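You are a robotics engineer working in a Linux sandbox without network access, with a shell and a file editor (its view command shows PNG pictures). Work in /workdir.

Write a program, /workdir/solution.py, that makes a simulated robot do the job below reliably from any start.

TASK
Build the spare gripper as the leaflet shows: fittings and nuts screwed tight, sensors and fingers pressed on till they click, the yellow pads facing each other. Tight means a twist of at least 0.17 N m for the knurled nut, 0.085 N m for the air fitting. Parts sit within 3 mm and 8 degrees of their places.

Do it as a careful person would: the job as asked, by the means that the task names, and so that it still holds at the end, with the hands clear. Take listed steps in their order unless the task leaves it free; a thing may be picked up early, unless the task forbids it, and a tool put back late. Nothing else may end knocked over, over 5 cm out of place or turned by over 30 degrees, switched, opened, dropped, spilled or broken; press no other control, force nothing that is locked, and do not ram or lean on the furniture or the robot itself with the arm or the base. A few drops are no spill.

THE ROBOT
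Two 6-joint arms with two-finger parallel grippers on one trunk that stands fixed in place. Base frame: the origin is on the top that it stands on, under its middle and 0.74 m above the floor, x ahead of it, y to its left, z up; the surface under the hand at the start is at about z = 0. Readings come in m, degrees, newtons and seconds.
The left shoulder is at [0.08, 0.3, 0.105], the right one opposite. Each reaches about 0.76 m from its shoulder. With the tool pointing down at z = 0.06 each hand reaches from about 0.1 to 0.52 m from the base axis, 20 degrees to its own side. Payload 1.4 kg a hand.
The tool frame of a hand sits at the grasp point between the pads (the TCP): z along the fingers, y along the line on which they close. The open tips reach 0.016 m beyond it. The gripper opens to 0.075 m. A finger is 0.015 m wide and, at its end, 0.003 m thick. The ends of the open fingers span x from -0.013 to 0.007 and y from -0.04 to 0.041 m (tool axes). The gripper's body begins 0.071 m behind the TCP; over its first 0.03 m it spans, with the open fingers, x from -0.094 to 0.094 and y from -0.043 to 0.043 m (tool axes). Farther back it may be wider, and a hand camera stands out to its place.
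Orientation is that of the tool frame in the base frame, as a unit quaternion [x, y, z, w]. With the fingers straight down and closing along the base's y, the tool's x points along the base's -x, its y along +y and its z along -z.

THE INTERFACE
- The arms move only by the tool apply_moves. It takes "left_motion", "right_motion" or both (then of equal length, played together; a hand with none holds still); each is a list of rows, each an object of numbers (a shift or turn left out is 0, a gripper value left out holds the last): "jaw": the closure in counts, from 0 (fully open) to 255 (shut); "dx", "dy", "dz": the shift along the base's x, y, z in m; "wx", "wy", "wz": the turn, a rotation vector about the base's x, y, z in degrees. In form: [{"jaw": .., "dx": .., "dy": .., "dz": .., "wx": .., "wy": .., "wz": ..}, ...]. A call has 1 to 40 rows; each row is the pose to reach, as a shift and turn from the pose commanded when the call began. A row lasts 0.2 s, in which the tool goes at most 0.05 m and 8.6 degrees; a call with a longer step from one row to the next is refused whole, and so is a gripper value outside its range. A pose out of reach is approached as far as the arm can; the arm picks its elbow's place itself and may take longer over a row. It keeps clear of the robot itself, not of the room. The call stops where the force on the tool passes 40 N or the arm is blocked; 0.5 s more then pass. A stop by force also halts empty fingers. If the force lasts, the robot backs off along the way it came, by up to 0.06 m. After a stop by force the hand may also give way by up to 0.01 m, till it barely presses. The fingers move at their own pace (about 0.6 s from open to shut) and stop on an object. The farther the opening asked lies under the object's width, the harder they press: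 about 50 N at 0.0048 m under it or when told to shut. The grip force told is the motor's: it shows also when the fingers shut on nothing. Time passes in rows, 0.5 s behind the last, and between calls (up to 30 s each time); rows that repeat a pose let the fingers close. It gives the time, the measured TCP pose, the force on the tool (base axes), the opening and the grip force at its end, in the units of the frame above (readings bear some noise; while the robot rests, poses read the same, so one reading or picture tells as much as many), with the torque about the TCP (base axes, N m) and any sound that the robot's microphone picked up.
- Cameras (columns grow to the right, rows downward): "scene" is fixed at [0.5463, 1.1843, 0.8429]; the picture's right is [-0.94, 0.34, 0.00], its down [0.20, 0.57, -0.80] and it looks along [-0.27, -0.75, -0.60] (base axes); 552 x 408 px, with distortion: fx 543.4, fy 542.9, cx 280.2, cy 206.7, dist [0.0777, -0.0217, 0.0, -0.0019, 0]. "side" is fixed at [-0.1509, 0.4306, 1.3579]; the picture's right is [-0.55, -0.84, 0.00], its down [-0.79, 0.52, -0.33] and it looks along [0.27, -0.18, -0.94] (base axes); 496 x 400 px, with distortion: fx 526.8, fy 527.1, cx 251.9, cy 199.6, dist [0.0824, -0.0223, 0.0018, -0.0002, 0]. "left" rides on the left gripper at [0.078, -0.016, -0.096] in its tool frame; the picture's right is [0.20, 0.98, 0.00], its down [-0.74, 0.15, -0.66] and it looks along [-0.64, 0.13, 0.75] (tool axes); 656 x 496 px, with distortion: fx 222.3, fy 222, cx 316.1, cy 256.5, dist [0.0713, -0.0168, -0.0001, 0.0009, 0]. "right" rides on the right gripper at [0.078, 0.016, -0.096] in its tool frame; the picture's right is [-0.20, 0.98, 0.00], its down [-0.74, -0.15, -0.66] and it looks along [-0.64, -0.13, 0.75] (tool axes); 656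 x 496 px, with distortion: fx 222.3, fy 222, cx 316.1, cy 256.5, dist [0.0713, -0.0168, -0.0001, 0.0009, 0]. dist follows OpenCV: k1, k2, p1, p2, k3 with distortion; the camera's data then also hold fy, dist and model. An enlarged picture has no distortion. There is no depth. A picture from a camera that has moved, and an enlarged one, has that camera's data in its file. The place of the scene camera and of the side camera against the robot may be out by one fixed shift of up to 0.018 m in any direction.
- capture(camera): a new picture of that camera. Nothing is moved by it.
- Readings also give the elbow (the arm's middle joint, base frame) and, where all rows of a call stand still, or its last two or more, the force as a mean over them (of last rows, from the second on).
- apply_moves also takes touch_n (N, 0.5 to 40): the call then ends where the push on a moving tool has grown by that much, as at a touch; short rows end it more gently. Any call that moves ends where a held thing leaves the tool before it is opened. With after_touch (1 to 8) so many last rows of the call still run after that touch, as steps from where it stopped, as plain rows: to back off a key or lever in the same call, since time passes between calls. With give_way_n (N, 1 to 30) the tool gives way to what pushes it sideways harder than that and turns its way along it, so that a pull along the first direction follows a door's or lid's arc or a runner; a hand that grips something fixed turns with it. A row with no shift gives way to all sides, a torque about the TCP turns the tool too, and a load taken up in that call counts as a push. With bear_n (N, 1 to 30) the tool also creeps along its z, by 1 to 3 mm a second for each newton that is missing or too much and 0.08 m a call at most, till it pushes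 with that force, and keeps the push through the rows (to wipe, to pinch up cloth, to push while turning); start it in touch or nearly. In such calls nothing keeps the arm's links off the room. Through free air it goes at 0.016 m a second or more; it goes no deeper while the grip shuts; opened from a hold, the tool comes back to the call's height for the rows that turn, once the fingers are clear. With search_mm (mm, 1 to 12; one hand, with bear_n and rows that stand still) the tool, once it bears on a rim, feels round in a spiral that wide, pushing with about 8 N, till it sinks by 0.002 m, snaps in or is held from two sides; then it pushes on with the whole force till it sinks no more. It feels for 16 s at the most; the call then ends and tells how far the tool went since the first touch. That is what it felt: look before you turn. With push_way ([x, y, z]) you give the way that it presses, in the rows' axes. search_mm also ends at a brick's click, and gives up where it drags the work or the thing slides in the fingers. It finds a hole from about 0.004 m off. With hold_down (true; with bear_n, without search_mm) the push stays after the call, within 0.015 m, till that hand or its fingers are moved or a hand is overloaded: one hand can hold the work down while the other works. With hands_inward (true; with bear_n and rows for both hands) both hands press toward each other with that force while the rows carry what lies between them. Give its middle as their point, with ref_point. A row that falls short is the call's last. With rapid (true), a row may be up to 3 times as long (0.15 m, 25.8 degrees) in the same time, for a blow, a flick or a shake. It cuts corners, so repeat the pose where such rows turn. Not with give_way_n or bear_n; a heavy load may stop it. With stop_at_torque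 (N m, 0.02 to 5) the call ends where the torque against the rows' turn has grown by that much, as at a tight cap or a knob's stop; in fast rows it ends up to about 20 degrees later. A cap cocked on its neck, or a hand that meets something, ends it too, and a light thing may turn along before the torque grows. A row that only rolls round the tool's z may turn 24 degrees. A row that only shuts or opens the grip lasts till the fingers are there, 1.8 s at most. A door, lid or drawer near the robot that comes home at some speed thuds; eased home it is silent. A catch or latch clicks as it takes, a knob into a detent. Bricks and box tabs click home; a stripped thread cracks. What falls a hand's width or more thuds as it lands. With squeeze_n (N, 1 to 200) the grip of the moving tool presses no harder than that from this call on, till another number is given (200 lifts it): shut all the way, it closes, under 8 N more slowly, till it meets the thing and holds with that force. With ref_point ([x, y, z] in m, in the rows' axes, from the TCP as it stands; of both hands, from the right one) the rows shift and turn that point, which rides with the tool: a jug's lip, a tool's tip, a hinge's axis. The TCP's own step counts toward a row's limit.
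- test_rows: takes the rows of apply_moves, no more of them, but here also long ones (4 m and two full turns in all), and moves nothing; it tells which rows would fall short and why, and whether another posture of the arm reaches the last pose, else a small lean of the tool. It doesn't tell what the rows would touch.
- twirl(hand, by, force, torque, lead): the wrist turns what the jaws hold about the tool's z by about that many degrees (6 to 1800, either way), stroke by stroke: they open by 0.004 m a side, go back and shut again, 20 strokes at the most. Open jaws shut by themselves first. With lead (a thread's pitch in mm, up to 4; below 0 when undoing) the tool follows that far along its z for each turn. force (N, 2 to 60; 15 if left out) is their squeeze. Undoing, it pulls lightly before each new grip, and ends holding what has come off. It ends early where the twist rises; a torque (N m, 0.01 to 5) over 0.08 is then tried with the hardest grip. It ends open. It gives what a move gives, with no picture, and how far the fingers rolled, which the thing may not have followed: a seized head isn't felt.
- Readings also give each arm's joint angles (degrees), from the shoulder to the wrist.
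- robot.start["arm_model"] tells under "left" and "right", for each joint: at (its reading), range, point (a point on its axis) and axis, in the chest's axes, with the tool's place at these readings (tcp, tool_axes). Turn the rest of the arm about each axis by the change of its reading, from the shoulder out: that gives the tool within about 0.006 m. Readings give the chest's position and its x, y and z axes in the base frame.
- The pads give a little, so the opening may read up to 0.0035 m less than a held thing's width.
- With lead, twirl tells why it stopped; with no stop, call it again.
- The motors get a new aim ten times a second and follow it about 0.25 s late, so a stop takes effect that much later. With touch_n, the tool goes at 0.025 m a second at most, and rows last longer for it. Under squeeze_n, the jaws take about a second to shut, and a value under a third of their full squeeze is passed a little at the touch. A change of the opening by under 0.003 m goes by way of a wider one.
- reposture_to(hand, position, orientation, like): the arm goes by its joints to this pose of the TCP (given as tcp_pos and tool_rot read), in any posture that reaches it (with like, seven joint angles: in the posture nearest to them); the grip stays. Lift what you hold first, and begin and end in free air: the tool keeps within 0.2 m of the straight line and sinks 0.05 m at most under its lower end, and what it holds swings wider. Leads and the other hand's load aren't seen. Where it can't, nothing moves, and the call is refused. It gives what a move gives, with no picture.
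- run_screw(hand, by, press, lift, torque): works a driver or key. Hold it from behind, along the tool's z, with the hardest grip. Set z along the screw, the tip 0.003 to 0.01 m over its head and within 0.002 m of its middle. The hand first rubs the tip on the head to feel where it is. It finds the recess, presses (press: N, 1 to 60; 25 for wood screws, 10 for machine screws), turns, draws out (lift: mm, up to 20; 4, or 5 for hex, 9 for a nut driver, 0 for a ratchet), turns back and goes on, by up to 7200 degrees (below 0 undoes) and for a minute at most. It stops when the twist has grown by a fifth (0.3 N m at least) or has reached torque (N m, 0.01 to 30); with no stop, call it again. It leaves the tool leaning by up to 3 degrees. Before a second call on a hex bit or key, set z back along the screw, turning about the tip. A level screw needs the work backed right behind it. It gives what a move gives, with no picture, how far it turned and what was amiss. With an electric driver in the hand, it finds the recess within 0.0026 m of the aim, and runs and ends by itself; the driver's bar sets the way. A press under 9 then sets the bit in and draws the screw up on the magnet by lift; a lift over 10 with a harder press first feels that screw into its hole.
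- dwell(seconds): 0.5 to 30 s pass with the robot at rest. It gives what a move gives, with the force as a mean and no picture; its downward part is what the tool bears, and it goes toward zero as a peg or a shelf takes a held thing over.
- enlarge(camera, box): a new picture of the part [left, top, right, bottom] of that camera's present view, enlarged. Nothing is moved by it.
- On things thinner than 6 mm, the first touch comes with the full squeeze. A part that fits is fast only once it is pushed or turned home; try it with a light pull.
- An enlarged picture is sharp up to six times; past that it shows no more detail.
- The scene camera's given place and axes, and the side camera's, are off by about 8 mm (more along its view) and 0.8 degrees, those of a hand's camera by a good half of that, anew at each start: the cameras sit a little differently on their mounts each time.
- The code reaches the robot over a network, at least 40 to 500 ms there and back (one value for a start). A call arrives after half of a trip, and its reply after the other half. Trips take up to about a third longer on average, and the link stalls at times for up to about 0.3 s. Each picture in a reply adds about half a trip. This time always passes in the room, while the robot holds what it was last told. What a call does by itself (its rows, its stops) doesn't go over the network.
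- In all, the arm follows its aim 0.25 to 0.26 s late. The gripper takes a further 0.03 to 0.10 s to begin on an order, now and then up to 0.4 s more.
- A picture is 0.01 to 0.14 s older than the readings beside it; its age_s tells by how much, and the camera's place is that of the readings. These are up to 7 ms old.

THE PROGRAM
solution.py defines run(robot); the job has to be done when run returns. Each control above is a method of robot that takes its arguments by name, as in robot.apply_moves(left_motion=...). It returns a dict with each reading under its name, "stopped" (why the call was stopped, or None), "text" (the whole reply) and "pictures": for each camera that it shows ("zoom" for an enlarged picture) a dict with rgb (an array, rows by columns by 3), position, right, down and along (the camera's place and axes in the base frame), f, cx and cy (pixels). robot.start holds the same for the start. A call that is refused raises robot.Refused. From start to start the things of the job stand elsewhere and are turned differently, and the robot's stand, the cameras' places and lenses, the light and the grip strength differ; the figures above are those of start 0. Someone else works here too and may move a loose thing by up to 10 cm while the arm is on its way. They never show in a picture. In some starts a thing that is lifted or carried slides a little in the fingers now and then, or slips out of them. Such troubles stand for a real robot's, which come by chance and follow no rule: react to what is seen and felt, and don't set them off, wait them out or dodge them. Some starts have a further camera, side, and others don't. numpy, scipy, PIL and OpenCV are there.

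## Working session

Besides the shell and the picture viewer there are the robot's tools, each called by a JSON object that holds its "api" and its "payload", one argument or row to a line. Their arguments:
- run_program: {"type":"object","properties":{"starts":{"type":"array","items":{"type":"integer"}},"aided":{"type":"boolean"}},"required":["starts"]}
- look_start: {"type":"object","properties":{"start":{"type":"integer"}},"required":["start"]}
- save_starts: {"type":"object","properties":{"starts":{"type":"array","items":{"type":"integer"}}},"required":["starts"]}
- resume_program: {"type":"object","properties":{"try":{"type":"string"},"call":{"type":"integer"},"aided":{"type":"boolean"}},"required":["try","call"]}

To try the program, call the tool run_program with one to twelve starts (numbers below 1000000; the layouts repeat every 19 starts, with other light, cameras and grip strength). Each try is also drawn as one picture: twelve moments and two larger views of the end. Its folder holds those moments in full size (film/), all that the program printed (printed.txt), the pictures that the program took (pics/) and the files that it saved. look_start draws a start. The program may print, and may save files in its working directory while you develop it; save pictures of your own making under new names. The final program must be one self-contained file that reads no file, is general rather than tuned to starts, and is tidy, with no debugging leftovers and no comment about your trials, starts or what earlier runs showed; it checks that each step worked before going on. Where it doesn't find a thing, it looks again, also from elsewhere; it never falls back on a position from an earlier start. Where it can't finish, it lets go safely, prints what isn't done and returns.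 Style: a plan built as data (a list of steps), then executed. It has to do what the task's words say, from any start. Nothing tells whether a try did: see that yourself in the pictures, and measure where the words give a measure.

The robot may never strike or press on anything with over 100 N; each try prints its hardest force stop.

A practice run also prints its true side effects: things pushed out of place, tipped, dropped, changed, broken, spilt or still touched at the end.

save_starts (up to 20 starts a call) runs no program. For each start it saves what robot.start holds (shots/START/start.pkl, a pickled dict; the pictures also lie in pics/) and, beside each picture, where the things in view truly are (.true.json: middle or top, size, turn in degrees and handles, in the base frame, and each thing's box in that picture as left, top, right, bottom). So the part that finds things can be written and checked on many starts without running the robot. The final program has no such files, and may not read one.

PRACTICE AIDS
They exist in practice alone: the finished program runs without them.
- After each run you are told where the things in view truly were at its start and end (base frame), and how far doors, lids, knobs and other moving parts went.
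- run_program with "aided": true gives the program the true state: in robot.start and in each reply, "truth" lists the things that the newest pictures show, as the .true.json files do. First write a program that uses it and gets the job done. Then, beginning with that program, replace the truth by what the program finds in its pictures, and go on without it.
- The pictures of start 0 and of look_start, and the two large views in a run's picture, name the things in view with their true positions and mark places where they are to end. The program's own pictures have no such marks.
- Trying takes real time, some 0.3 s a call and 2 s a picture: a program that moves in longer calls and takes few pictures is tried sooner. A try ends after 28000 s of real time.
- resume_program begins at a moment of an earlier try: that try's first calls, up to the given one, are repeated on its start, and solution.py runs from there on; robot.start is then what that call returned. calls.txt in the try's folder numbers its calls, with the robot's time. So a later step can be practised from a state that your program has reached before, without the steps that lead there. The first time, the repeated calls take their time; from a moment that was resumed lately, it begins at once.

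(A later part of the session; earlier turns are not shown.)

```bash
cd /workdir && cat work.py plan.py
```

```text
from plan import *

RESTING = (4, 4, 1.5, 0.5, 0.5, 10)  # how far a resting part's pose may be off, in mm and degrees


class Hold:
    """A part in a hand, with its pose in the tool's frame."""

    def __init__(self, hand, part, at):
        """Shuts the fingers on a part that is at a pose."""
        self.hand, self.part, self.grip = hand, part, GRIPS[part.kind.name]
        self.grasp = inv(hand.tool) @ at
        self.grasp[1, 3] -= carry(self.grasp, self.grip.point)[1]
        up = hand.tool[2, :3]
        self.prior, self.doubt = self.grasp, np.diag([0.3, 0.3, 0.3, 0.8, 1.0, 1.5]) ** 2
        self.doubt[:3, :3] += 2.0 ** 2 * np.outer(np.cross(Y, up), np.cross(Y, up)) + 0.5 ** 2 * np.outer(up, up)
        opening = hand.width
        hand.grip(0)
        if abs(hand.width + 1 - self.grip.width) > 4.5:
            state(hand, "missed")
            hand.grip(opening)
            raise Lost(part)
        hand.hold = self

    @property
    def at(self):
        return self.hand.tool @ self.grasp

    @property
    def balls(self):
        points = np.r_[self.part.shape.corners()[::2], self.part.shape.points[::12]]
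        return np.c_[carry(self.grasp, points), np.zeros(len(points))]

    def tool_for(self, at):
        return at @ inv(self.grasp)

    def look(self):
        self.measure(self.hand.look(carry(self.at, self.part.kind.middle), 2.2 * self.part.kind.reach), 6)

    def measure(self, view, span=3):
        """Finds the part between the fingers; what the pick told about it counts unless the part has slid since."""
        kind = self.part.kind
        sighting = seek(view, kind.shape, view.tool @ self.grasp, (2, 2, 2, 3, 3, 8), span, by="match")
        note("held", view, kind.shape, sighting.at, sighting.match)
        seen, axes = inv(view.tool) @ sighting.at, np.kron(np.eye(2), view.tool[:3, :3].T)
        ray = seen[:3, 3] - self.hand.mount()[:3, 3]
        noise = 9 * axes @ sighting.noise @ axes.T + np.diag([0.1, 0.1, 0.1, 0.3, 0.3, 0.3]) ** 2
        noise[:3, :3] += np.outer(ray, ray) * (0.2 / kind.reach) ** 2
        news = gap(seen @ kind.spin(seen, self.prior), self.prior)
        surprise = news @ np.linalg.solve(self.doubt + noise, news)
        if sighting.match > 0.35:
            slid = np.diag([4, 0.3, 4, 1, 8, 2]) ** 2
            doubt = self.doubt + slid * (surprise > 30)
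            self.grasp = nudge(self.prior, doubt @ np.linalg.solve(doubt + noise, news))
        say("held", round(sighting.match, 2), "news", news, "surprise", round(surprise, 1), "taken", gap(self.grasp, self.prior))


def misplacement(view, kind, step, housing, before):
    """How far a part is seen from its site, but for what the line of sight leaves open, and how well its edges match."""
    sighting = seek(view, kind.shape, housing @ step.site, (1.5, 1.5, 2, 0.7, 0.7, 6), 4, [(before, housing, -0.6)],
                    (-20, 0, 20) if kind.period == 60 else (0,), "match")
    note("check", view, kind.shape, sighting.at, sighting.match)
    offset = gap(inv(housing) @ sighting.at, step.site)[:3]
    ray = unit(carry(inv(housing), view.pose[:3, 3]) - step.site[:3, 3])
    weights = np.array([0.3 if step.slides else 1.0, 1.0, 0.6]) ** 2
    return offset - ray * (weights @ (offset * ray)) / (weights @ ray ** 2 + 0.05), sighting.match


class Seat:
    """The present step's part from the moment that it is in the housing."""

    def __init__(self, part, step, housing):
        self.part, self.height, self.before = part, step.rest, housing.kind
        self.turned, self.fast, self.doubts = 0.0, False, 0
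        shape = Shape().join(housing.shape, pose()).join(part.shape, step.site, edges=part.kind.period != 60)
        housing.kind = Kind("housing", 1, shape, "grey", 360, [TOP])


class Builder:
    """Carries out the steps of the plan."""

    def __init__(self, robot):
        self.room = Room(robot)
        self.finder = Finder(self.room)
        self.seat = None

    def see(self, hand, part, span, spins=(0,)):
        """Looks at a resting part from close by and corrects its pose."""
        view = hand.look(part.middle, 1.6 * part.kind.reach + 3 * span)
        sighting = seek(view, part.shape, part.at, RESTING, span, neighbours(part.kind, part.at, self.room.parts), spins)
        note("see", view, part.shape, sighting.at, sighting.match)
        say("see", part.kind.name, gap(sighting.at, part.at), round(sighting.match, 2), round(sighting.worth, 2))
        if sighting.match + 0.3 * sighting.worth < 0.48:
            raise Lost(part)
        part.put(pose(part.at[:3, 3], sighting.at[:3, :3]), part.stance, (5, 5, 20))
        part.learn(sighting, np.inf)

    def see_housing(self, hand, guess, site, span, size=160, stir=1.5):
        """The housing's pose as this hand's camera sees it now, and the view; stir is how far it may have been pushed."""
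        housing = self.room.housing
        view = hand.look(carry(guess, 0.7 * site[:3, 3] * (1, 1, 0)), size)
        screens = [(hand.hold.part.shape, hand.hold.at, 1.5)] if hand.hold else []
        sighting = seek(view, housing.shape, guess, (3, 3, 3, 1, 1, 3), span, screens, by="match")
        if sighting.match < 0.5:
            sighting = seek(view, housing.shape, guess, (3, 3, 3, 1, 1, 3), 14, screens, (0, -6, 6, -12, 12), "match")
        note("housing", view, housing.shape, sighting.at, sighting.match)
        say("housing", gap(sighting.at, guess), round(sighting.match, 2))
        if sighting.match < 0.35:
            raise Lost(housing)
        self.room.calibration.loosen(housing.slot, stir)
        housing.learn(sighting, np.inf)
        return view.pose @ sighting.relative, view

    def pick(self, part, step):
        """Takes up a part; gives the hold and the route that it was taken for."""
        room, grip = self.room, GRIPS[part.kind.name]
        spins = {60: (-20, 0, 20), 360: (0, -25, 25, 180)}.get(part.kind.period, (0,)) if part.stance.upright else (0,)
        route = plan_route(room, part, step)
        for left in (2, 1, 0):
            hand, grasp = route.hand, part.at @ route.grasp
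            room.approach(hand, grasp, 45, grip.opening)
            self.see(hand, part, 14, spins)
            route = plan_route(room, part, step) if left else route
            if route.hand is hand and near(part.at @ route.grasp, grasp, 16, 16):
                break
        say("route", hand.side, round(route.cost, 1), "lean", round(np.degrees(np.arccos(-route.grasp[2, 2]))), route.stance and route.goal[:3, 3])
        hand.line(hand.lifted(part.at @ route.grasp, 28))
        hand.settle(hand.lifted(part.at @ route.grasp, 28), 2.0, 2)
        hand.line(part.at @ route.grasp, pace=12)
        self.see(hand, part, 5)
        error = hand.settle(part.at @ route.grasp, 1.2)
        say("at grasp", error, true_gap(part))
        hold = Hold(hand, part, part.at)
        state(hand, "gripped")
        room.parts.remove(part)
        hand.shift(Z * 10, pace=8)
        hand.line(hand.lifted(hand.tool, 22))
        hold.look()
        return hold, route

    def set_down(self, hold, goal, stance):
        hand, part = hold.hand, hold.part
        self.room.approach(hand, hold.tool_for(goal), 25)
        hold.look()
        hand.line(pose(Z * 5) @ hold.tool_for(goal))
        hand.settle(pose(Z * 4) @ hold.tool_for(goal), 1.5, 3, tilt=1.0)
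        hand.shift(-Z * 10, pace=3, rest=1)
        say("set down", gap(hold.at, goal))
        part.put(hold.at @ part.kind.spin(hold.at, goal), stance, (3, 3, 10))
        self.room.parts.append(part)
        self.let_go(hand, hold.grip.opening)

    def put_aside(self, hold):
        """Sets a held part down on the nearest free spot."""
        hand = hold.hand
        options = [(at @ hold.part.kind.spin(at, hold.at), stance) for at, stance in free_rests(self.room, hold.part)]
        tools = np.array([hold.tool_for(at) for at, _ in options])
        hand.hold = None
        clear, height = self.room.clearance(hand, tools, hold.grip.opening)
        hand.hold = hold
        costs = (np.linalg.norm(tools[:, :3, 3] - hand.tool[:3, 3], axis=1) + 20 * (12 - np.nan_to_num(clear)).clip(0)
                 + 1000 * (hand.margin(tools) < 3) + 1000 * (height < -1) + 10 * self.room.aversion(hand, tools))
        self.set_down(hold, *options[costs.argmin()])

    def let_go(self, hand, opening):
        hand.line(pose(-Z) @ hand.tool)
        hand.grip(opening)
        hand.shift(Z * 14, pace=8)
        hand.line(hand.lifted(hand.tool, 28))

    def fetch(self, step):
        """Brings a part into its site, by way of the table where one carry can't do it."""
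        room = self.room
        self.finder.require(step.kind)
        part = min(room.all(step.kind), key=lambda part: best_route(room, part, step).cost - 100 * min(part.worth, 0.58))
        for _ in range(5):
            hold, route = self.pick(part, step)
            if route.stance is None:
                break
            self.set_down(hold, route.goal, route.stance)
        else:
            raise Trouble(f"the {step.name} can't be brought to the housing")
        hand, entry = hold.hand, pose(Z * step.entry) @ route.goal
        room.approach(hand, hold.tool_for(room.housing.at @ entry), 22)
        housing = self.align(hold, room.housing.at, step, 12)
        hand.line(hand.lifted(hold.tool_for(housing @ entry), 9))
        housing = self.lower(hold, step, route.goal, housing, step.entry)
        self.seat = Seat(part, step, room.housing)
        return hold, housing

    def align(self, hold, housing, step, span=3):
        """Sees the held part and the housing in one picture; gives the housing's pose."""
        housing, view = self.see_housing(hold.hand, housing, step.site, span, max(140, 2 * hold.part.kind.reach))
        hold.measure(view)
        return housing

    def range_error(self, hold, housing, step, height):
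        """A picture tells little of distances along the line of sight; a part that rests at a known height does.

        Gives the housing's pose as it is seen, and the shift that it needs.
        """
        housing = self.align(hold, housing, step)
        ray = hold.at[:3, 3] - (hold.hand.tool @ hold.hand.mount())[:3, 3]
        excess = gap(inv(housing) @ hold.at, step.site)[2] - height
        say("range", step.kind, round(excess, 2), gap(inv(housing) @ hold.at, step.site)[:3])
        return housing, ray / ray[2] * np.clip(excess, -4.5, 4.5)

    def lower(self, hold, step, site, housing, level):
        """Lowers a part from a level above its site till it sits, or till its thread or catch begins."""
        hand, point, lead = hold.hand, hold.grasp[:3, 3], np.zeros(3)
        tilt = 0.5 if hold.part.kind.reach < 30 else 0.8 if hold.part.kind.reach < 60 else 1.3
        hand.heard, sits = "", step.rest + min(2.5, (step.entry - step.rest) / 2 - 0.3)

        def above(height, aside=np.zeros(3)):
            return hold.tool_for(pose(lead + aside + Z * height) @ housing @ site)

        def offset():
            return gap(inv(pose(lead) @ housing) @ hold.at, site)

        for attempt in range(14):
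            if attempt % 5 == 0 and level > step.entry - 3.5 and hold.part.kind.period < 90:
                beside = above(step.entry + 3, 5 * unit(hand.tool[:3, 1] * (1, 1, 0)))
                hand.line(beside, pace=8)
                hand.settle(beside, 1.2, 3, point, tilt)
                hand.dip(10)
                housing, lead = self.range_error(hold, housing, step, step.entry)
                level = step.entry
                hand.dip(-8, pace=4)
            hand.line(above(level + 3), pace=5)
            hand.settle(above(level + 3), 1.0, 3, point, tilt)
            housing = self.align(hold, housing, step)
            aside = 0.4 * attempt ** 0.5 * np.array([np.cos(2.4 * attempt), np.sin(2.4 * attempt), 0]) * (attempt > 1)
            error = hand.settle(hand.dipped(above(level, aside), -2), 0.6, 6, point, tilt)
            hand.dip(min(level - step.rest + 7, 11) - error[2])
            landed = offset()
            if sits < offset()[2] < level - 2:
                hand.line(above(step.rest - 5), pace=3, rest=1)
            say("try", attempt, "settled", error[:3], "landed", landed[:3], "end", offset(), "f", hand.force, hand.heard)
            if offset()[2] < sits or "snap" in hand.heard:
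                return pose(lead) @ housing
            level = offset()[2]
        raise Trouble(f"the {step.name} doesn't go in")

    def regrip(self, step):
        """Takes hold again of the part in the housing; gives the hold and the housing's pose."""
        room, grip, seat = self.room, GRIPS[step.kind], self.seat
        costs = site_costs(room, step)
        side, lean, yaw = np.unravel_index(costs.argmin(), costs.shape)
        hand, site, grasp = room.hands[side], pose(Z * seat.height) @ step.site, grip.tools[lean, yaw]
        room.approach(hand, room.housing.at @ site @ grasp, 45, grip.width + step.play)
        housing = room.housing.at
        for rise in (28, 0):
            housing, _ = self.see_housing(hand, housing, site, 10)
            hand.line(hand.lifted(housing @ site @ grasp, rise), pace=10)
            hand.settle(hand.lifted(housing @ site @ grasp, rise), 1.0, 3)
        try:
            hold = Hold(hand, seat.part, housing @ site)
        except Lost:
            self.seat, room.housing.kind = None, seat.before
            raise Dropped(seat.part, hand.tool[:3, 3]) from None
        if not (step.thread or seat.fast):
            housing = self.lower(hold, step, step.site, housing, seat.height)
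        return hold, housing

    def press(self, hold, step):
        hand = hold.hand
        for force in (8, 12, 16, 22):
            if "snap" in hand.heard:
                break
            hand.play([hand.aim] * 8, bear_n=force, push_way=[0, 0, -1])
            say("press", force, hand.force, hand.heard)
        if "snap" not in hand.heard:
            raise Trouble(f"the {step.name} didn't click")
        self.seat.height, self.seat.fast = 0.0, True

    def centre(self, hold, step, housing):
        """Slides a seated part to its place along the housing."""
        hand = hold.hand
        for _ in range(3):
            housing, lead = self.range_error(hold, housing, step, 0.0)
            off = gap(inv(pose(lead) @ housing) @ hold.at, step.site)[0]
            say("centre", round(off, 2), truth_of(step))
            if abs(off) < 1.0:
                break
            hand.settle(pose(-off * housing[:3, 0]) @ hand.tool, 0.7, 3, tilt=0.2)
        return housing

    def screw(self, hold, step, housing):
        """Turns a part in, stroke by stroke, till the twist has risen at the end of the thread."""
        hand, thread, seat = hold.hand, step.thread, self.seat
        full, halted = 360 * thread.length / thread.pitch, False
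        for _ in range(60):
            start, centre, heading = hand.tool, hold.at[:3, 3], yaw_of(housing)
            forth = min(self.stroke_room(hold, step, housing)[1], max(full + 60 - seat.turned, 40))
            self.spin(hand, start, centre, -forth, 12, 5.0, stop_at_torque=1.4 * thread.twist)
            done = wrap(-angles(hand.tool @ inv(start))[2] - 90) + 90
            seat.turned += done
            seat.height = max(thread.length - seat.turned / 360 * thread.pitch, 0.0)
            say("stroke", round(forth), round(seat.turned), gap(inv(housing) @ hold.at, step.site)[:3], hand.force, hand.torque[2], bool(hand.stopped), hand.heard, truth_of(step))
            if hand.stopped and (abs(seat.turned - full) < 60 or halted and done < 35):
                break
            halted = bool(hand.stopped)
            hand.grip(hold.grip.width + step.play)
            housing, _ = self.see_housing(hand, housing, step.site, 5, stir=3.0)
            if wrap(heading - yaw_of(housing)) > 6 and seat.turned > full - 60:
                break
            if seat.turned > full + 720:
                raise Trouble(f"the {step.name} turns without getting tight")
            hold, housing = self.turn_back(hold, step, housing)
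        else:
            raise Trouble(f"there is no room to turn the {step.name}")
        seat.height, seat.fast = 0.0, True
        return housing

    def on_axis(self, hold, step, housing, turn_by=0):
        """The pose of the seated part and the tool's pose on it, both turned as the hand is and by so much more."""
        site, grasp = housing @ pose(Z * self.seat.height) @ step.site, hold.grip.tools[0, 0]
        at = site @ flat(0, 0, 0, yaw_of(inv(site) @ hold.hand.tool @ inv(grasp)) + turn_by)
        return at, at @ grasp

    def turn_back(self, hold, step, housing):
        """Turns the open hand back round a screw and takes hold again, of a hexagon by its flats."""
        hand, back = hold.hand, self.stroke_room(hold, step, housing)[0]
        back = back // 60 * 60 if hold.part.kind.period and back > 60 else back
        at, tool = self.on_axis(hold, step, housing)
        self.spin(hand, tool, at[:3, 3], back, 15)
        housing, _ = self.see_housing(hand, housing, step.site, 5, stir=0.2)
        at, tool = self.on_axis(hold, step, housing)
        hand.settle(tool, 0.8, 3)
        return Hold(hand, hold.part, at), housing

    def stroke_room(self, hold, step, housing):
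        """How far the hand can turn round a seated part: against the clock and with it."""
        hand = hold.hand
        tools = np.array([self.on_axis(hold, step, housing, angle)[1] for angle in np.arange(-180, 181, 5)])
        held, hand.hold = hand.hold, None
        free = (hand.margin(tools) > 3) & (self.room.clearance(hand, tools, hold.grip.width + step.play)[0] > 0.5)
        free[34:39] = True
        hand.hold = held
        return [5 * int(np.cumprod(way).sum()) for way in (free[37:], free[35::-1])]

    def spin(self, hand, start, centre, by, pace, sink=0.0, **options):
        """Turns the tool from a pose about an upright axis; on the way it is aimed lower by sink."""
        count = int(abs(by) / pace + 0.999) or 1
        turns = [flat(*centre, by * (i + 1) / count) @ pose(-centre) @ start for i in range(count)]
        tools = [pose(-Z * sink) @ tool for tool in turns] + [pose(-Z * sink / 4) @ turns[-1]]
        hand.play([hand.reading(tool) for tool in tools], rapid=True, **options)
        self.room.calibration.loosen(hand.share[:6], 0.08)

    def check(self, hand, step, housing):
        """Sees whether the part sits in its site; one that the fingers have felt there twice over passes."""
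        seat, kind = self.seat, self.seat.part.kind
        housing, view = self.see_housing(hand, housing, step.site, 8, max(160, 2.2 * kind.reach), 3.0)
        offset, match = misplacement(view, kind, step, housing, seat.before.shape)
        say("CHECK", step.kind, offset, round(match, 2), truth_of(step))
        if (match < 0.33 or np.linalg.norm(offset) > 1.9) and seat.doubts < 2:
            seat.doubts += 1
            seat.height = 0.0 if seat.fast or match < 0.33 else np.clip(2 * offset[2], 0, 5)
            raise Trouble(f"the {step.name} isn't seen in its place")

    def mount(self, step):
        """Brings a part to its site and fastens it there."""
        self.finder.require("housing")
        for hand in self.room.hands:
            if hand.hold:
                self.put_aside(hand.hold)
        hold, housing = self.regrip(step) if self.seat else self.fetch(step)
        if step.thread:
            housing = self.screw(hold, step, housing)
        if step.click and not self.seat.fast:
            self.press(hold, step)
        if step.slides:
            housing = self.centre(hold, step, housing)
        self.let_go(hold.hand, hold.grip.width + step.play)
        self.check(hold.hand, step, housing)

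    def back_off(self):
        """Takes the hands up and away from whatever they were working on."""
        for hand in self.room.hands:
            if hand.hold and self.seat:
                self.let_go(hand, hand.hold.grip.width + 9)
            elif hand.tool[2, 3] < 130:
                hand.allow(1.0)
                hand.shift(Z * 14, pace=8)
                hand.line(hand.lifted(hand.tool, 25), pace=12)

    def carry_out(self, step):
        """Does one step, starting over from where things are after any trouble."""
        self.seat = None
        for attempt in range(12):
            try:
                if attempt:
                    self.back_off()
                return self.mount(step)
            except Hopeless:
                raise
            except Trouble as trouble:
                print(f"{step.name}: {trouble}")
                say("TROUBLE", trouble, "in", [f.name for f in traceback.extract_tb(trouble.__traceback__)][1:])
                if isinstance(trouble, (Lost, Dropped)) and not (self.seat and trouble.part is self.seat.part):
                    self.finder.forget(trouble.part, trouble.place)
                if self.room.intent:
                    self.room.shunned.append(self.room.intent)
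                    self.room.intent = None
        raise Hopeless(f"the {step.name} went wrong too often")
from route import *


class Thread(NamedTuple):
    length: float
    pitch: float
    twist: float  # N m at which it is tight


class Step(NamedTuple):
    name: str
    kind: str
    site: np.ndarray  # the part's pose in the housing
    entry: float  # how far above its site the part first meets the assembly
    thread: Thread = None
    click: bool = False
    slides: bool = False  # whether it stays free to slide along the housing

    @property
    def rest(self):
        """How far above its site the part gets without being screwed or pressed."""
        return self.thread.length if self.thread else 4.0 * self.click

    @property
    def play(self):
        """How much wider than the part the fingers open at its site."""
        return 12 if self.thread else 9


FITTING, NUT = Thread(4.0, 1.337, 0.085), Thread(6.0, 1.0, 0.17)
HALF_TURN = flat(0, 0, 0, 180)
PLAN = [
    Step("first air fitting", "fitting", flat(25, -53.9, -8), 8.2, FITTING),
    Step("second air fitting", "fitting", flat(-25, -53.9, -8), 8.2, FITTING),
    Step("pinion", "pinion", flat(0, 0, -12), 19),
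    Step("first toothed jaw", "rack", flat(-10, -17.2, -12), 12, slides=True),
    Step("second toothed jaw", "rack", HALF_TURN @ flat(-10, -17.2, -12), 12, slides=True),
    Step("first dowel pin", "dowel", flat(71.15, -18, -12), 12),
    Step("second dowel pin", "dowel", flat(-71.15, 18, -12), 12),
    Step("cover", "cover", flat(0, 0, 0), 24),
    Step("first knurled nut", "nut", flat(71.2, 14.1, 8), 13.4, NUT),
    Step("second knurled nut", "nut", flat(-71.2, -14.1, 8), 13.4, NUT),
    Step("first sensor", "sensor", flat(25, 52.2, -18), 18.1, click=True),
    Step("second sensor", "sensor", flat(-25, 52.2, -18), 18.1, click=True),
    Step("first finger", "finger", flat(-34.8, -7.9, 10), 14, click=True, slides=True),
    Step("second finger", "finger", HALF_TURN @ flat(-34.8, -7.9, 10), 14, click=True, slides=True),
]
```

```bash
cd /workdir && cat vis.py sight.py
```

```text
from geo import *


class View:
    """A picture with its camera: pose (camera to world), pinhole and distortion."""

    def __init__(self, picture):
        self.rgb = picture.get("rgb")
        axes = np.array([picture["right"], picture["down"], picture["along"]], float).T
        self.pose = pose(np.array(picture["position"]) * 1000, squared(axes))
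        self.focal = np.array([picture["f"], picture.get("fy", picture["f"])])
        self.centre = np.array([picture["cx"], picture["cy"]])
        self.dist = np.array(picture.get("dist", np.zeros(5)), float)
        self._tones = {}

    def project(self, points):
        local = (np.asarray(points, float) - self.pose[:3, 3]) @ self.pose[:3, :3]
        xy = local[..., :2] / np.maximum(local[..., 2:], 1.0)
        r2 = np.minimum((xy ** 2).sum(-1, keepdims=True), 3.5)
        return xy * (1 + self.dist[0] * r2 + self.dist[1] * r2 ** 2) * self.focal + self.centre

    def ray(self, pixels):
        seen = xy = (np.asarray(pixels, float) - self.centre) / self.focal
        for _ in range(6):
            r2 = np.minimum((xy ** 2).sum(-1, keepdims=True), 3.5)
            xy = seen / (1 + self.dist[0] * r2 + self.dist[1] * r2 ** 2)
        return np.concatenate([xy, np.ones_like(xy[..., :1])], -1) @ self.pose[:3, :3].T

    def hit(self, pixels, height=0.0):
        ray = self.ray(pixels)
        return self.pose[:3, 3] + ray * (height - self.pose[2, 3]) / np.minimum(ray[..., 2:], -1e-3)

    def inside(self, pixels, margin=3):
        rows, columns = self.rgb.shape[:2]
        return ((pixels >= margin) & (pixels < (columns - margin, rows - margin))).all(-1)

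    def scale(self, point):
        """Pixels per mm at a point."""
        return self.focal[0] / ((point - self.pose[:3, 3]) @ self.pose[:3, 2])

    @cached_property
    def paints(self):
        return Paints(self, self.hand.table)

    def tones(self, blur=1.0):
        """Log colours in thousandths, so that contrast doesn't depend on the light."""
        if blur not in self._tones:
            smooth = cv2.GaussianBlur(self.rgb.astype(np.float32), (0, 0), blur)
            self._tones[blur] = (1000 * np.log(smooth + 0.3 * np.median(self.rgb[::4, ::4]) + 5)).astype(np.int16)
        return self._tones[blur]


def sample(image, pixels, border=cv2.BORDER_REPLICATE):
    pixels = np.asarray(pixels, np.float32)
    return cv2.remap(image, pixels[..., 0], pixels[..., 1], cv2.INTER_LINEAR, borderMode=border)


class Shape:
    """A part as the camera sees it: edges, round walls and convex solids that hide what is behind."""

    def __init__(self, step=1.5):
        self.step = step
        self.points, self.tangents = np.zeros((0, 3)), np.zeros((0, 3))
        self.walls, self.solids, self.coat = [], [], "grey"

    def paint(self, coat):
        """Sets the paint of the solids that follow."""
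        self.coat = coat
        return self

    def edge(self, points, tangents):
        self.points = np.r_[self.points, points]
        self.tangents = np.r_[self.tangents, np.broadcast_to(tangents, np.shape(points))]
        return self

    def line(self, a, b):
        a, b = np.array(a, float), np.array(b, float)
        count = max(2, int(np.linalg.norm(b - a) / self.step + 0.37))
        return self.edge(a + np.outer((np.arange(count) + 0.5) / count, b - a), unit(b - a))

    def loop(self, corners):
        for a, b in zip(corners, np.roll(corners, 1, 0)):
            self.line(a, b)
        return self

    def ring(self, radius, z, x=0.0, y=0.0):
        phi = np.linspace(0, 2 * np.pi, max(32, int(2 * np.pi * radius / self.step + 0.37)), endpoint=False)
        c, s = np.cos(phi), np.sin(phi)
        return self.edge(np.c_[x + radius * c, y + radius * s, z + 0 * c], np.c_[-s, c, 0 * c])

    def solid(self, corners):
        hull = ConvexHull(corners)
        self.solids.append((np.array(corners, float), np.unique(hull.equations.round(6), axis=0), self.coat))
        return self

    def block(self, x0, x1, y0, y1, z0, z1, edges=""):
        """A box; edges tells which of its top, bottom and side edges show."""
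        plan = [(x0, y0), (x1, y0), (x1, y1), (x0, y1)]
        top, bottom = ([(x, y, z) for x, y in plan] for z in (z1, z0))
        if "t" in edges:
            self.loop(top)
        if "b" in edges:
            self.loop(bottom)
        if "s" in edges:
            for a, b in zip(top, bottom):
                self.line(a, b)
        return self.solid(top + bottom)

    def barrel(self, radius, z0, z1, x=0.0, y=0.0, edges="s"):
        """An upright cylinder; edges as for a block."""
        if "t" in edges:
            self.ring(radius, z1, x, y)
        if "b" in edges:
            self.ring(radius, z0, x, y)
        if "s" in edges:
            count = max(2, int((z1 - z0) / self.step + 0.37))
            self.walls += [(x, y, z0 + (z1 - z0) * (i + 0.5) / count, radius) for i in range(count)]
        phi = np.linspace(0, 2 * np.pi, 16, endpoint=False)
        return self.solid([(x + radius * np.cos(p), y + radius * np.sin(p), z) for p in phi for z in (z0, z1)])

    def outline(self, eye):
        """All edge points and tangents, with those of the round walls as seen from eye."""
        if not self.walls:
            return self.points, self.tangents
        walls = np.array(self.walls)
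        away = eye[:2] - walls[:, :2]
        bearing = np.arctan2(away[:, 1], away[:, 0])
        spread = np.arccos(np.clip(walls[:, 3] / np.linalg.norm(away, axis=1), 0, 1))
        rims = [walls[:, :3] + walls[:, 3:] * np.c_[np.cos(phi), np.sin(phi), 0 * phi]
                for phi in (bearing - spread, bearing + spread)]
        return np.vstack([self.points] + rims), np.r_[self.tangents, np.tile(Z, (2 * len(walls), 1))]

    def join(self, other, at, edges=True):
        """Adds another shape at a pose."""
        if edges:
            self.edge(carry(at, other.points), other.tangents @ at[:3, :3].T)
        self.walls += [(*carry(at, wall[:3]), wall[3]) for wall in other.walls]
        self.solids += [(carry(at, corners), planes @ inv(at), coat) for corners, planes, coat in other.solids]
        return self

    def corners(self):
        return np.vstack([corners for corners, _, _ in self.solids])

    def distance(self, points, coat=None):
        """About how far each point is from the solids (of one paint); negative inside."""
        return np.min([(points @ planes[:, :3].T + planes[:, 3]).max(1)
                       for _, planes, paint in self.solids if coat in (None, paint)], 0)

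    def hides(self, eye, points, grow=-0.25):
        """Which of the points lie behind or in a solid, each grown by so much."""
        hidden = np.zeros(len(points), bool)
        for _, planes, _ in self.solids:
            room = -(planes[:, :3] @ eye + planes[:, 3] - grow)
            rate = (points - eye) @ planes[:, :3].T
            reach = room / np.where(np.abs(rate) < 1e-9, 1e-9, rate)
            enter = np.where(rate < 0, reach, 0).max(1)
            leave = np.where(rate >= 0, reach, 1).min(1)
            hidden |= enter < np.minimum(leave, 1)
        return hidden


class Edges:
    """The edges of a shape at a pose in one view, with the contrast found across each."""

    def __init__(self, view, shape, at, reach, screens=(), blur=1.0):
        eye = view.pose[:3, 3]
        local_eye = carry(inv(at), eye)
        points, tangents = shape.outline(local_eye)
        world = carry(at, points)
        pixels = view.project(world)
        along = view.project(carry(at, points + 0.1 * tangents)) - pixels
        length = np.linalg.norm(along, axis=1)
        keep = view.inside(pixels) & (length > 0.02 * view.scale(at[:3, 3]))
        keep[keep] = ~shape.hides(local_eye, points[keep])
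        for other, where, grow in screens:
            back = inv(where)
            keep[keep] = ~other.hides(carry(back, eye), carry(back, world[keep]), grow)
        self.view, self.keep, self.points, self.pixels = view, keep, points[keep], pixels[keep]
        along = along[keep] / length[keep, None]
        self.normals = along[:, ::-1] * (1, -1)
        self.offsets = np.arange(-reach, reach + 0.01, 0.5 * blur)
        self.contrast = np.zeros((len(along), len(self.offsets)))
        if len(along):
            steps = np.arange(-2, len(self.offsets) + 2) * 0.5 * blur - reach
            across = self.pixels[:, None] + steps[:, None] * self.normals[:, None]
            tones = sum(sample(view.tones(blur), across + k * blur * along[:, None]) for k in (-1.5, 0, 1.5)) / np.float32(3000)
            rise = np.sqrt(((tones[:, 3:] - tones[:, :-3]) ** 2).mean(-1))
            rise = (rise[:, 1:] + rise[:, :-1]) / 2
            self.peaks(rise)

    def peaks(self, rise):
        """Keeps the local maxima of the contrast, placed to a fraction of a step."""
        left, mid, right = rise[:, :-2], rise[:, 1:-1], rise[:, 2:]
        top = (mid > left) & (mid >= right)
        shift = 0.5 * (right - left) / np.maximum(2 * mid - left - right, 1e-6)
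        self.spots = self.offsets[1:-1] + np.where(top, shift, 0) * (self.offsets[1] - self.offsets[0])
        self.contrast = np.where(top, mid ** 2 / (mid ** 2 + 0.05 ** 2), 0)

    def offset(self, at):
        return ((self.view.project(carry(at, self.points)) - self.pixels) * self.normals).sum(1)

    def pull(self, now, width):
        """Where the picture's edges draw each point, and how firmly."""
        weight = self.contrast * np.exp(-0.5 * ((self.spots - now[:, None]) / width) ** 2)
        total = weight.sum(1)
        return (weight * self.spots).sum(1) / (total + 1e-9), total / (total + 0.3)

    def support(self, at, width=1.2):
        """For each point, how well a clear edge lies on it (0 to 1)."""
        return (self.contrast * np.exp(-0.5 * ((self.spots - self.offset(at)[:, None]) / width) ** 2)).max(1)


def fit(view, shape, start, spread, reach=4.0, screens=(), prior=None):
    """The pose near start whose edges match the picture, with its share of matched edges and its certainty.

    spread holds the expected error of the prior pose (mm and degrees, world axes); reach is the search width in mm.
    """
    prior = start if prior is None else prior
    stiffness = np.diag(1 / np.asarray(spread, float) ** 2)
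    at, width = start, max(reach * view.scale(start[:3, 3]) / 2, 1.5)
    while True:
        edges = Edges(view, shape, at, 3 * width + 2, screens, blur=2.0 if width > 8 else 1.0)
        if len(edges.points) < 10:
            return at, 0.0, stiffness
        base = edges.offset(at)
        slopes = np.array([edges.offset(nudge(at, 0.01 * e)) - base for e in np.eye(6)]).T / 0.01
        step, start_gap = np.zeros(6), gap(at, prior)
        for narrow in np.geomspace(1, 0.5, 6):
            now = slopes @ step
            goal, weight = edges.pull(now, max(width * narrow, 1.0))
            weight = weight / (max(width * narrow, 1.0) ** 2 + 1)
            certainty = slopes.T @ (slopes * weight[:, None]) + stiffness
            step += np.linalg.solve(certainty, slopes.T @ (weight * (goal - now)) - stiffness @ (start_gap + step))
        at = nudge(at, step)
        if width <= 1.5:
            return at, float(edges.support(at).mean()), certainty
        width = max(width / 2, 1.5)


def likely_places(view, shape, at, span, screens, most=2):
    """The level shifts of a pose, by up to span mm, under which the shape's edges line up best with the picture's."""
    edges, middle = Edges(view, shape, at, 2, screens), carry(at, shape.corners().mean(0))
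    if len(edges.points) < 10:
        return [at]
    count = int(np.clip(span * view.scale(middle) / 1.5, 2, 12))
    step = span * view.scale(middle) / count
    corner = (edges.pixels.min(0) - (count + 2) * step).clip(0).astype(int)
    right, bottom = (edges.pixels.max(0) + (count + 2) * step).astype(int)
    dx, dy = (cv2.Sobel(view.tones()[corner[1]:bottom, corner[0]:right], cv2.CV_32F, k, 1 - k, scale=0.001)
              for k in (1, 0))
    xx, xy, yy = (cv2.GaussianBlur(cv2.transform(p, np.ones((1, 3))), (0, 0), 0.5 * step) for p in (dx * dx, dx * dy, dy * dy))
    grain = cv2.merge([xx - yy, 2 * xy]) / (xx + yy + 0.03)[..., None]
    shifts = np.mgrid[-count:count + 1, -count:count + 1].reshape(2, -1).T * step
    pixels, (u, v) = edges.pixels[::len(edges.pixels) // 300 + 1], edges.normals[::len(edges.pixels) // 300 + 1].T
    scores = (sample(grain, pixels - corner + shifts[:, None], cv2.BORDER_CONSTANT) * np.c_[u * u - v * v, 2 * u * v]).sum((1, 2))
    places = []
    for _ in range(most):
        best = shifts[scores.argmax()]
        places.append(pose(view.hit(view.project(middle) + best, middle[2]) - middle) @ at)
        scores[np.linalg.norm(shifts - best, axis=1) < 2.5 * step] = -np.inf
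    return places
from shapes import *

# Log colour against the table's (green, red over green, blue over green), and the spread of each.
PAINTS = {"table": ((-0.03, 0, 0), (0.13, 0.035, 0.035)), "shade": ((-0.3, 0, 0), (0.3, 0.035, 0.035)),
          "grey": ((-0.1, 0.13, -0.12), (0.45, 0.04, 0.04)), "slate": ((-0.85, 0.12, -0.08), (0.3, 0.04, 0.04)),
          "mirror": ((-0.3, 0.03, -0.04), (0.5, 0.08, 0.07)), "black": ((-2.8, 0.1, -0.07), (0.7, 0.2, 0.2)),
          "orange": ((-0.55, 1.02, -1.7), (0.4, 0.12, 0.5)), "yellow": ((0.1, 0.24, -2.3), (0.45, 0.08, 0.7)),
          "brass": ((-0.65, 0.37, -1.2), (0.65, 0.09, 0.42)), "blue": ((0, -0.27, 0.3), (0.35, 0.1, 0.08)),
          "coal": ((-1.5, 0.08, -0.06), (0.35, 0.07, 0.07))}
COATS = {"bare": ("table", "shade"), "grey": ("grey", "slate"), "slate": ("slate", "coal"),
         "black": ("black", "coal", "slate"), **{name: (name,) for name in ("orange", "yellow", "brass", "blue")}}


def chroma(rgb):
    tones = np.log(cv2.GaussianBlur(rgb.astype(np.float32), (0, 0), 1.0) + 4)
    return tones - tones[..., 1:2] * np.float32((1, 0, 1))


def pixel_grid(view, step):
    return np.mgrid[step // 2:view.rgb.shape[0]:step, step // 2:view.rgb.shape[1]:step][::-1].reshape(2, -1).T


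def silhouette(view, shape, at, canvas=None, values=None):
    """Draws the solids of a shape, the nearest last, each with its paint's value. Steel mirrors but on its top."""
    canvas = np.zeros(view.rgb.shape[:2], np.uint8) if canvas is None else canvas
    solids = [(carry(at, corners), coat) for corners, _, coat in shape.solids]
    for corners, coat in sorted(solids, key=lambda solid: -np.linalg.norm(solid[0].mean(0) - view.pose[:3, 3])):
        if ((corners - view.pose[:3, 3]) @ view.pose[:3, 2]).min() > 5:
            pixels = (view.project(corners) * 8).round().astype(np.int32)
            if values and coat == "steel":
                cv2.fillConvexPoly(canvas, cv2.convexHull(pixels), values["chrome"], shift=3)
                pixels = pixels[corners[:, 2] > corners[:, 2].max() - min(3.0, 0.5 * np.ptp(corners[:, 2]))]
            cv2.fillConvexPoly(canvas, cv2.convexHull(pixels), values[coat] if values else 1, shift=3)
    return canvas


def grown(mask, radius):
    size = 2 * int(max(radius, 1)) + 1
    return cv2.dilate(mask.astype(np.uint8), cv2.getStructuringElement(cv2.MORPH_ELLIPSE, (size, size))) > 0


def table_colour(views):
    """The commonest colour of the table in front of the robot, as one camera renders it."""
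    tones = []
    for view in views:
        pixels = pixel_grid(view, 8)
        x, y, _ = view.hit(pixels).T
        tones.append(chroma(view.rgb)[tuple(pixels[(x > 60) & (x < 400) & (np.abs(y) < 400)].T[::-1])])
    tones = np.vstack(tones)
    mode = np.median(tones, 0)
    for width in (0.15, 0.08, 0.05, 0.03, 0.03):
        mode = np.average(tones, 0, np.exp(-0.5 * (((tones - mode) / (width, 0.5, width)) ** 2).sum(1)))
    return mode


class Paints:
    """For each pixel of a view, how likely it shows each paint."""

    def __init__(self, view, table):
        red, green, blue = cv2.split((chroma(view.rgb) - table).astype(np.float32))
        self.free = ~grown(silhouette(view, *view.screens[0][:2]), 4) if view.screens else np.ones(red.shape, bool)
        weight = np.exp(-0.5 * (red ** 2 + blue ** 2) / 0.04 ** 2 - 0.5 * (green / 0.6) ** 2) * self.free
        smooth = lambda image: cv2.blur(cv2.blur(image.astype(np.float32), (41, 41)), (41, 41))
        green = green - smooth(weight * green) / (smooth(weight) + 0.01)
        odds = {name: np.exp(-0.5 * sum(((tone - m) / s) ** 2 for tone, m, s in zip((green, red, blue), mean, spread)))
                / np.prod(spread) ** 0.8 for name, (mean, spread) in PAINTS.items()}
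        total = sum(odds.values()) + 0.1
        self.shares = {coat: (255 * sum(odds[name] for name in names) / total).astype(np.uint8) for coat, names in COATS.items()}
        self.shares["steel"] = self.shares["grey"]

    def share(self, coat, window=np.s_[:]):
        return self.shares[coat][window].astype(np.float32) / 255


def likeness(view, shape, at, screens=()):
    """How well a shape's paints fill its outline, with bare table around (0 to 1), and how much of it is in view."""
    corners, eye = carry(at, shape.corners()), view.pose[:3, 3]
    if ((corners - eye) @ view.pose[:3, 2]).min() < 30:
        return 0.0, 0.0
    coats = {coat: i + 1 for i, coat in enumerate(sorted({coat for _, _, coat in shape.solids} | {"chrome"}))}
    margin, pixels = int(np.clip(4 * view.scale(at[:3, 3]), 4, 18)), view.project(corners)
    low, high = pixels.min(0) - margin, pixels.max(0) + margin
    (left, top), (right, bottom) = np.clip([low, high + 1], 0, view.rgb.shape[1::-1]).astype(int)
    if min(right - left, bottom - top) < margin:
        return 0.0, 0.0
    window = np.s_[top:bottom, left:right]
    labels, free = silhouette(view, shape, at, values=coats)[window], view.paints.free[window]
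    rim = grown(labels, margin) & ~grown(labels, margin / 2)
    for other, where, _ in screens:
        outside = ~grown(silhouette(view, other, where)[window], 2)
        rim &= outside
        if other.hides(carry(inv(where), eye), carry(inv(where), corners)).any():
            free = free & outside
    owns = {coat: (labels == label) & free for coat, label in coats.items() if coat != "chrome"}
    fills = [(view.paints.share(coat, window)[own].mean(), own.sum() ** 0.7) for coat, own in owns.items() if own.any()]
    if not fills:
        return 0.0, 0.0
    shares, weights = np.array(fills).T
    around = (view.paints.share("bare", window)[rim & free].sum() + 10) / ((rim & free).sum() + 20)
    seen = free[labels > 0].mean() * min(labels.size / np.prod(high - low), 1)
    return np.exp(np.average(np.log(shares + 0.03), weights=weights)) * (0.25 + 0.75 * around), seen


def overlay(views, coat, others, grid, size, levels):
    """For some levels, maps of a paint outside the other parts: its mean share in the views, and the share they agree on.

    grid takes a map's cells to x and y.
    """
    totals = np.zeros((len(levels), size[1], size[0], 3), np.float32)
    columns, rows = (np.arange(count, dtype=np.float32) for count in size)
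    for view in views:
        known = np.zeros(view.rgb.shape[:2], np.uint8)
        for part in others:
            silhouette(view, part.shape, part.at, known)
        free = (view.paints.free & ~grown(known, 2)).astype(np.float32)
        share = cv2.blur(view.paints.share(coat), (2, 2))
        key = cv2.merge([share * free, np.log(share + 0.02) * free, free])
        camera = np.c_[np.r_[np.diag(view.focal), [[0, 0]]], np.r_[view.centre, 1]] @ inv(view.pose)[:3]
        for total, level in zip(totals, levels):
            warp = np.c_[camera[:, :2], camera[:, 3] + camera[:, 2] * level] @ grid
            depth = np.add.outer(rows * np.float32(warp[2, 1]), columns * np.float32(warp[2, 0])) + np.float32(warp[2, 2])
            weight = np.where((depth > 60) & (depth < 520), 250 / depth.clip(60), 0)
            total += cv2.warpPerspective(key, warp, size, flags=cv2.INTER_LINEAR | cv2.WARP_INVERSE_MAP) * weight[..., None]
    shares, logs, weights = np.moveaxis(totals, -1, 0)
    return [dict(zip(levels, maps)) for maps in ((shares + 0.03) / (weights + 0.2), np.exp((logs - 0.2) / (weights + 0.2)))]


class Stance:
    """One way in which a kind of part rests on the table, with probe points in and around its main paint."""

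    def __init__(self, shape, coat, rest, period):
        self.shape, self.coat, self.rest = shape, coat, rest
        self.upright = rest[2, 2] > 0.9
        corners = carry(rest, np.vstack([points for points, _, paint in shape.solids if paint == coat]))
        self.size = np.ptp(corners, axis=0)[:2].max()
        self.step = max(2.0, self.size / 28)
        self.yaws = np.arange(0, period, 6.0 if self.size > 100 else 10.0 if self.size > 50 else 15.0) if period else Z[:1]
        low, high, margin = corners.min(0), corners.max(0), max(1.5 * self.step, 3.5)
        cloud = np.random.default_rng(0).uniform(low - 2 * margin, high + 2 * margin, (20000, 3))
        cloud[:, 2] = high[2] - 0.8 - 5 * np.floor((high[2] - cloud[:, 2]) / 5)
        local = carry(inv(rest), cloud)
        inner = cloud[(shape.distance(local, coat) < -0.5) & (shape.distance(local + 10 * rest[2, :3]) > 0)]
        levels, counts = np.unique(inner[:, 2], return_counts=True)
        self.levels, count = levels[np.argsort(-counts)[:3]], 15 if self.size > 100 else 8 if self.size > 30 else 4
        around = cloud[np.abs(shape.distance(local) - 1.5 * margin) < 0.5 * margin]
        sector = np.argmax((around - (low + high) / 2) / (high - low + 3 * margin) @ np.array([X, Y, -X, -Y]).T, 1)
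        self.probes = [points[np.isin(points[:, 2], self.levels)][:count * (4 if points is inner else 1)]
                       for points in [inner] + [around[sector == k] for k in range(4)]]

    def sweep(self, views, area, others, most):
        """Likely spots in an area (x, x, y, y) by paint alone: for each its score and a few poses."""
        border = int(np.linalg.norm(np.vstack(self.probes)[:, :2], axis=1).max() / self.step) + 1
        width, height = (int((area[i + 1] - area[i]) / self.step) + 1 for i in (0, 2))
        grid = np.array([[self.step, 0, area[0] - border * self.step], [0, self.step, area[2] - border * self.step], [0, 0, 1]])
        mean, agreed = overlay(views, self.coat, others, grid, (width + 2 * border, height + 2 * border), self.levels)

        def paint(maps, probes, yaw):
            cells = (probes @ turn(Z * yaw).T / self.step).round().astype(int) + border
            return sum(maps[z][y:y + height, x:x + width] for (x, y, _), z in zip(cells, probes[:, 2])) / len(probes)

        scores = np.zeros((len(self.yaws), height, width), np.float32)
        for score, yaw in zip(scores, self.yaws):
            sides = [paint(agreed, probes, yaw) for probes in self.probes[1:]]
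            score += paint(mean, self.probes[0], yaw) - 0.15 * sum(sides) - 0.4 * np.max(sides, 0)
        spots, near = [], int((0.5 * self.size + 5) / self.step)
        while len(spots) < most and scores.max() > 0.2:
            _, y, x = np.unravel_index(scores.argmax(), scores.shape)
            top, left = max(y - near, 0), max(x - near, 0)
            local, poses = scores[:, top:y + near, left:x + near], []
            spots.append((local.max(), poses))
            while len(poses) < 6 and local.max() > 0.7 * spots[-1][0]:
                j, y, x = np.unravel_index(local.argmax(), local.shape)
                poses.append(flat(area[0] + (left + x) * self.step, area[2] + (top + y) * self.step, 0, self.yaws[j]) @ self.rest)
                local[np.abs(wrap(self.yaws - self.yaws[j])) < 25] = 0
            local[:] = 0
        return spots


class Sighting:
    """A shape fitted in a view, starting from a pose; worth (0 to 1) tells how convincing it is."""

    def __init__(self, view, shape, start, spread, reach, screens=()):
        self.view, self.shape, self.screens = view, shape, screens
        self.at, self.match, certainty = fit(view, shape, start, spread, reach, view.screens + list(screens))
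        self.noise = np.linalg.inv(certainty - 0.999 * np.diag(1 / np.asarray(spread, float) ** 2))
        self.relative = inv(view.pose) @ self.at

    @cached_property
    def likeness(self):
        return likeness(self.view, self.shape, self.view.pose @ self.relative, self.screens)

    @property
    def seen(self):
        return self.likeness[1]

    @property
    def worth(self):
        return (self.match * self.likeness[0]) ** 0.5


def seek(view, shape, guess, spread, span, screens=(), spins=(0,), by="worth"):
    """The best sighting of a shape within span mm of a guess."""
    starts = [at for spin in spins
              for at in likely_places(view, shape, guess @ flat(0, 0, 0, spin), span, view.screens + list(screens))]
    return max((Sighting(view, shape, at, spread, span / 8 + 1, screens) for at in starts), key=attrgetter(by))
```

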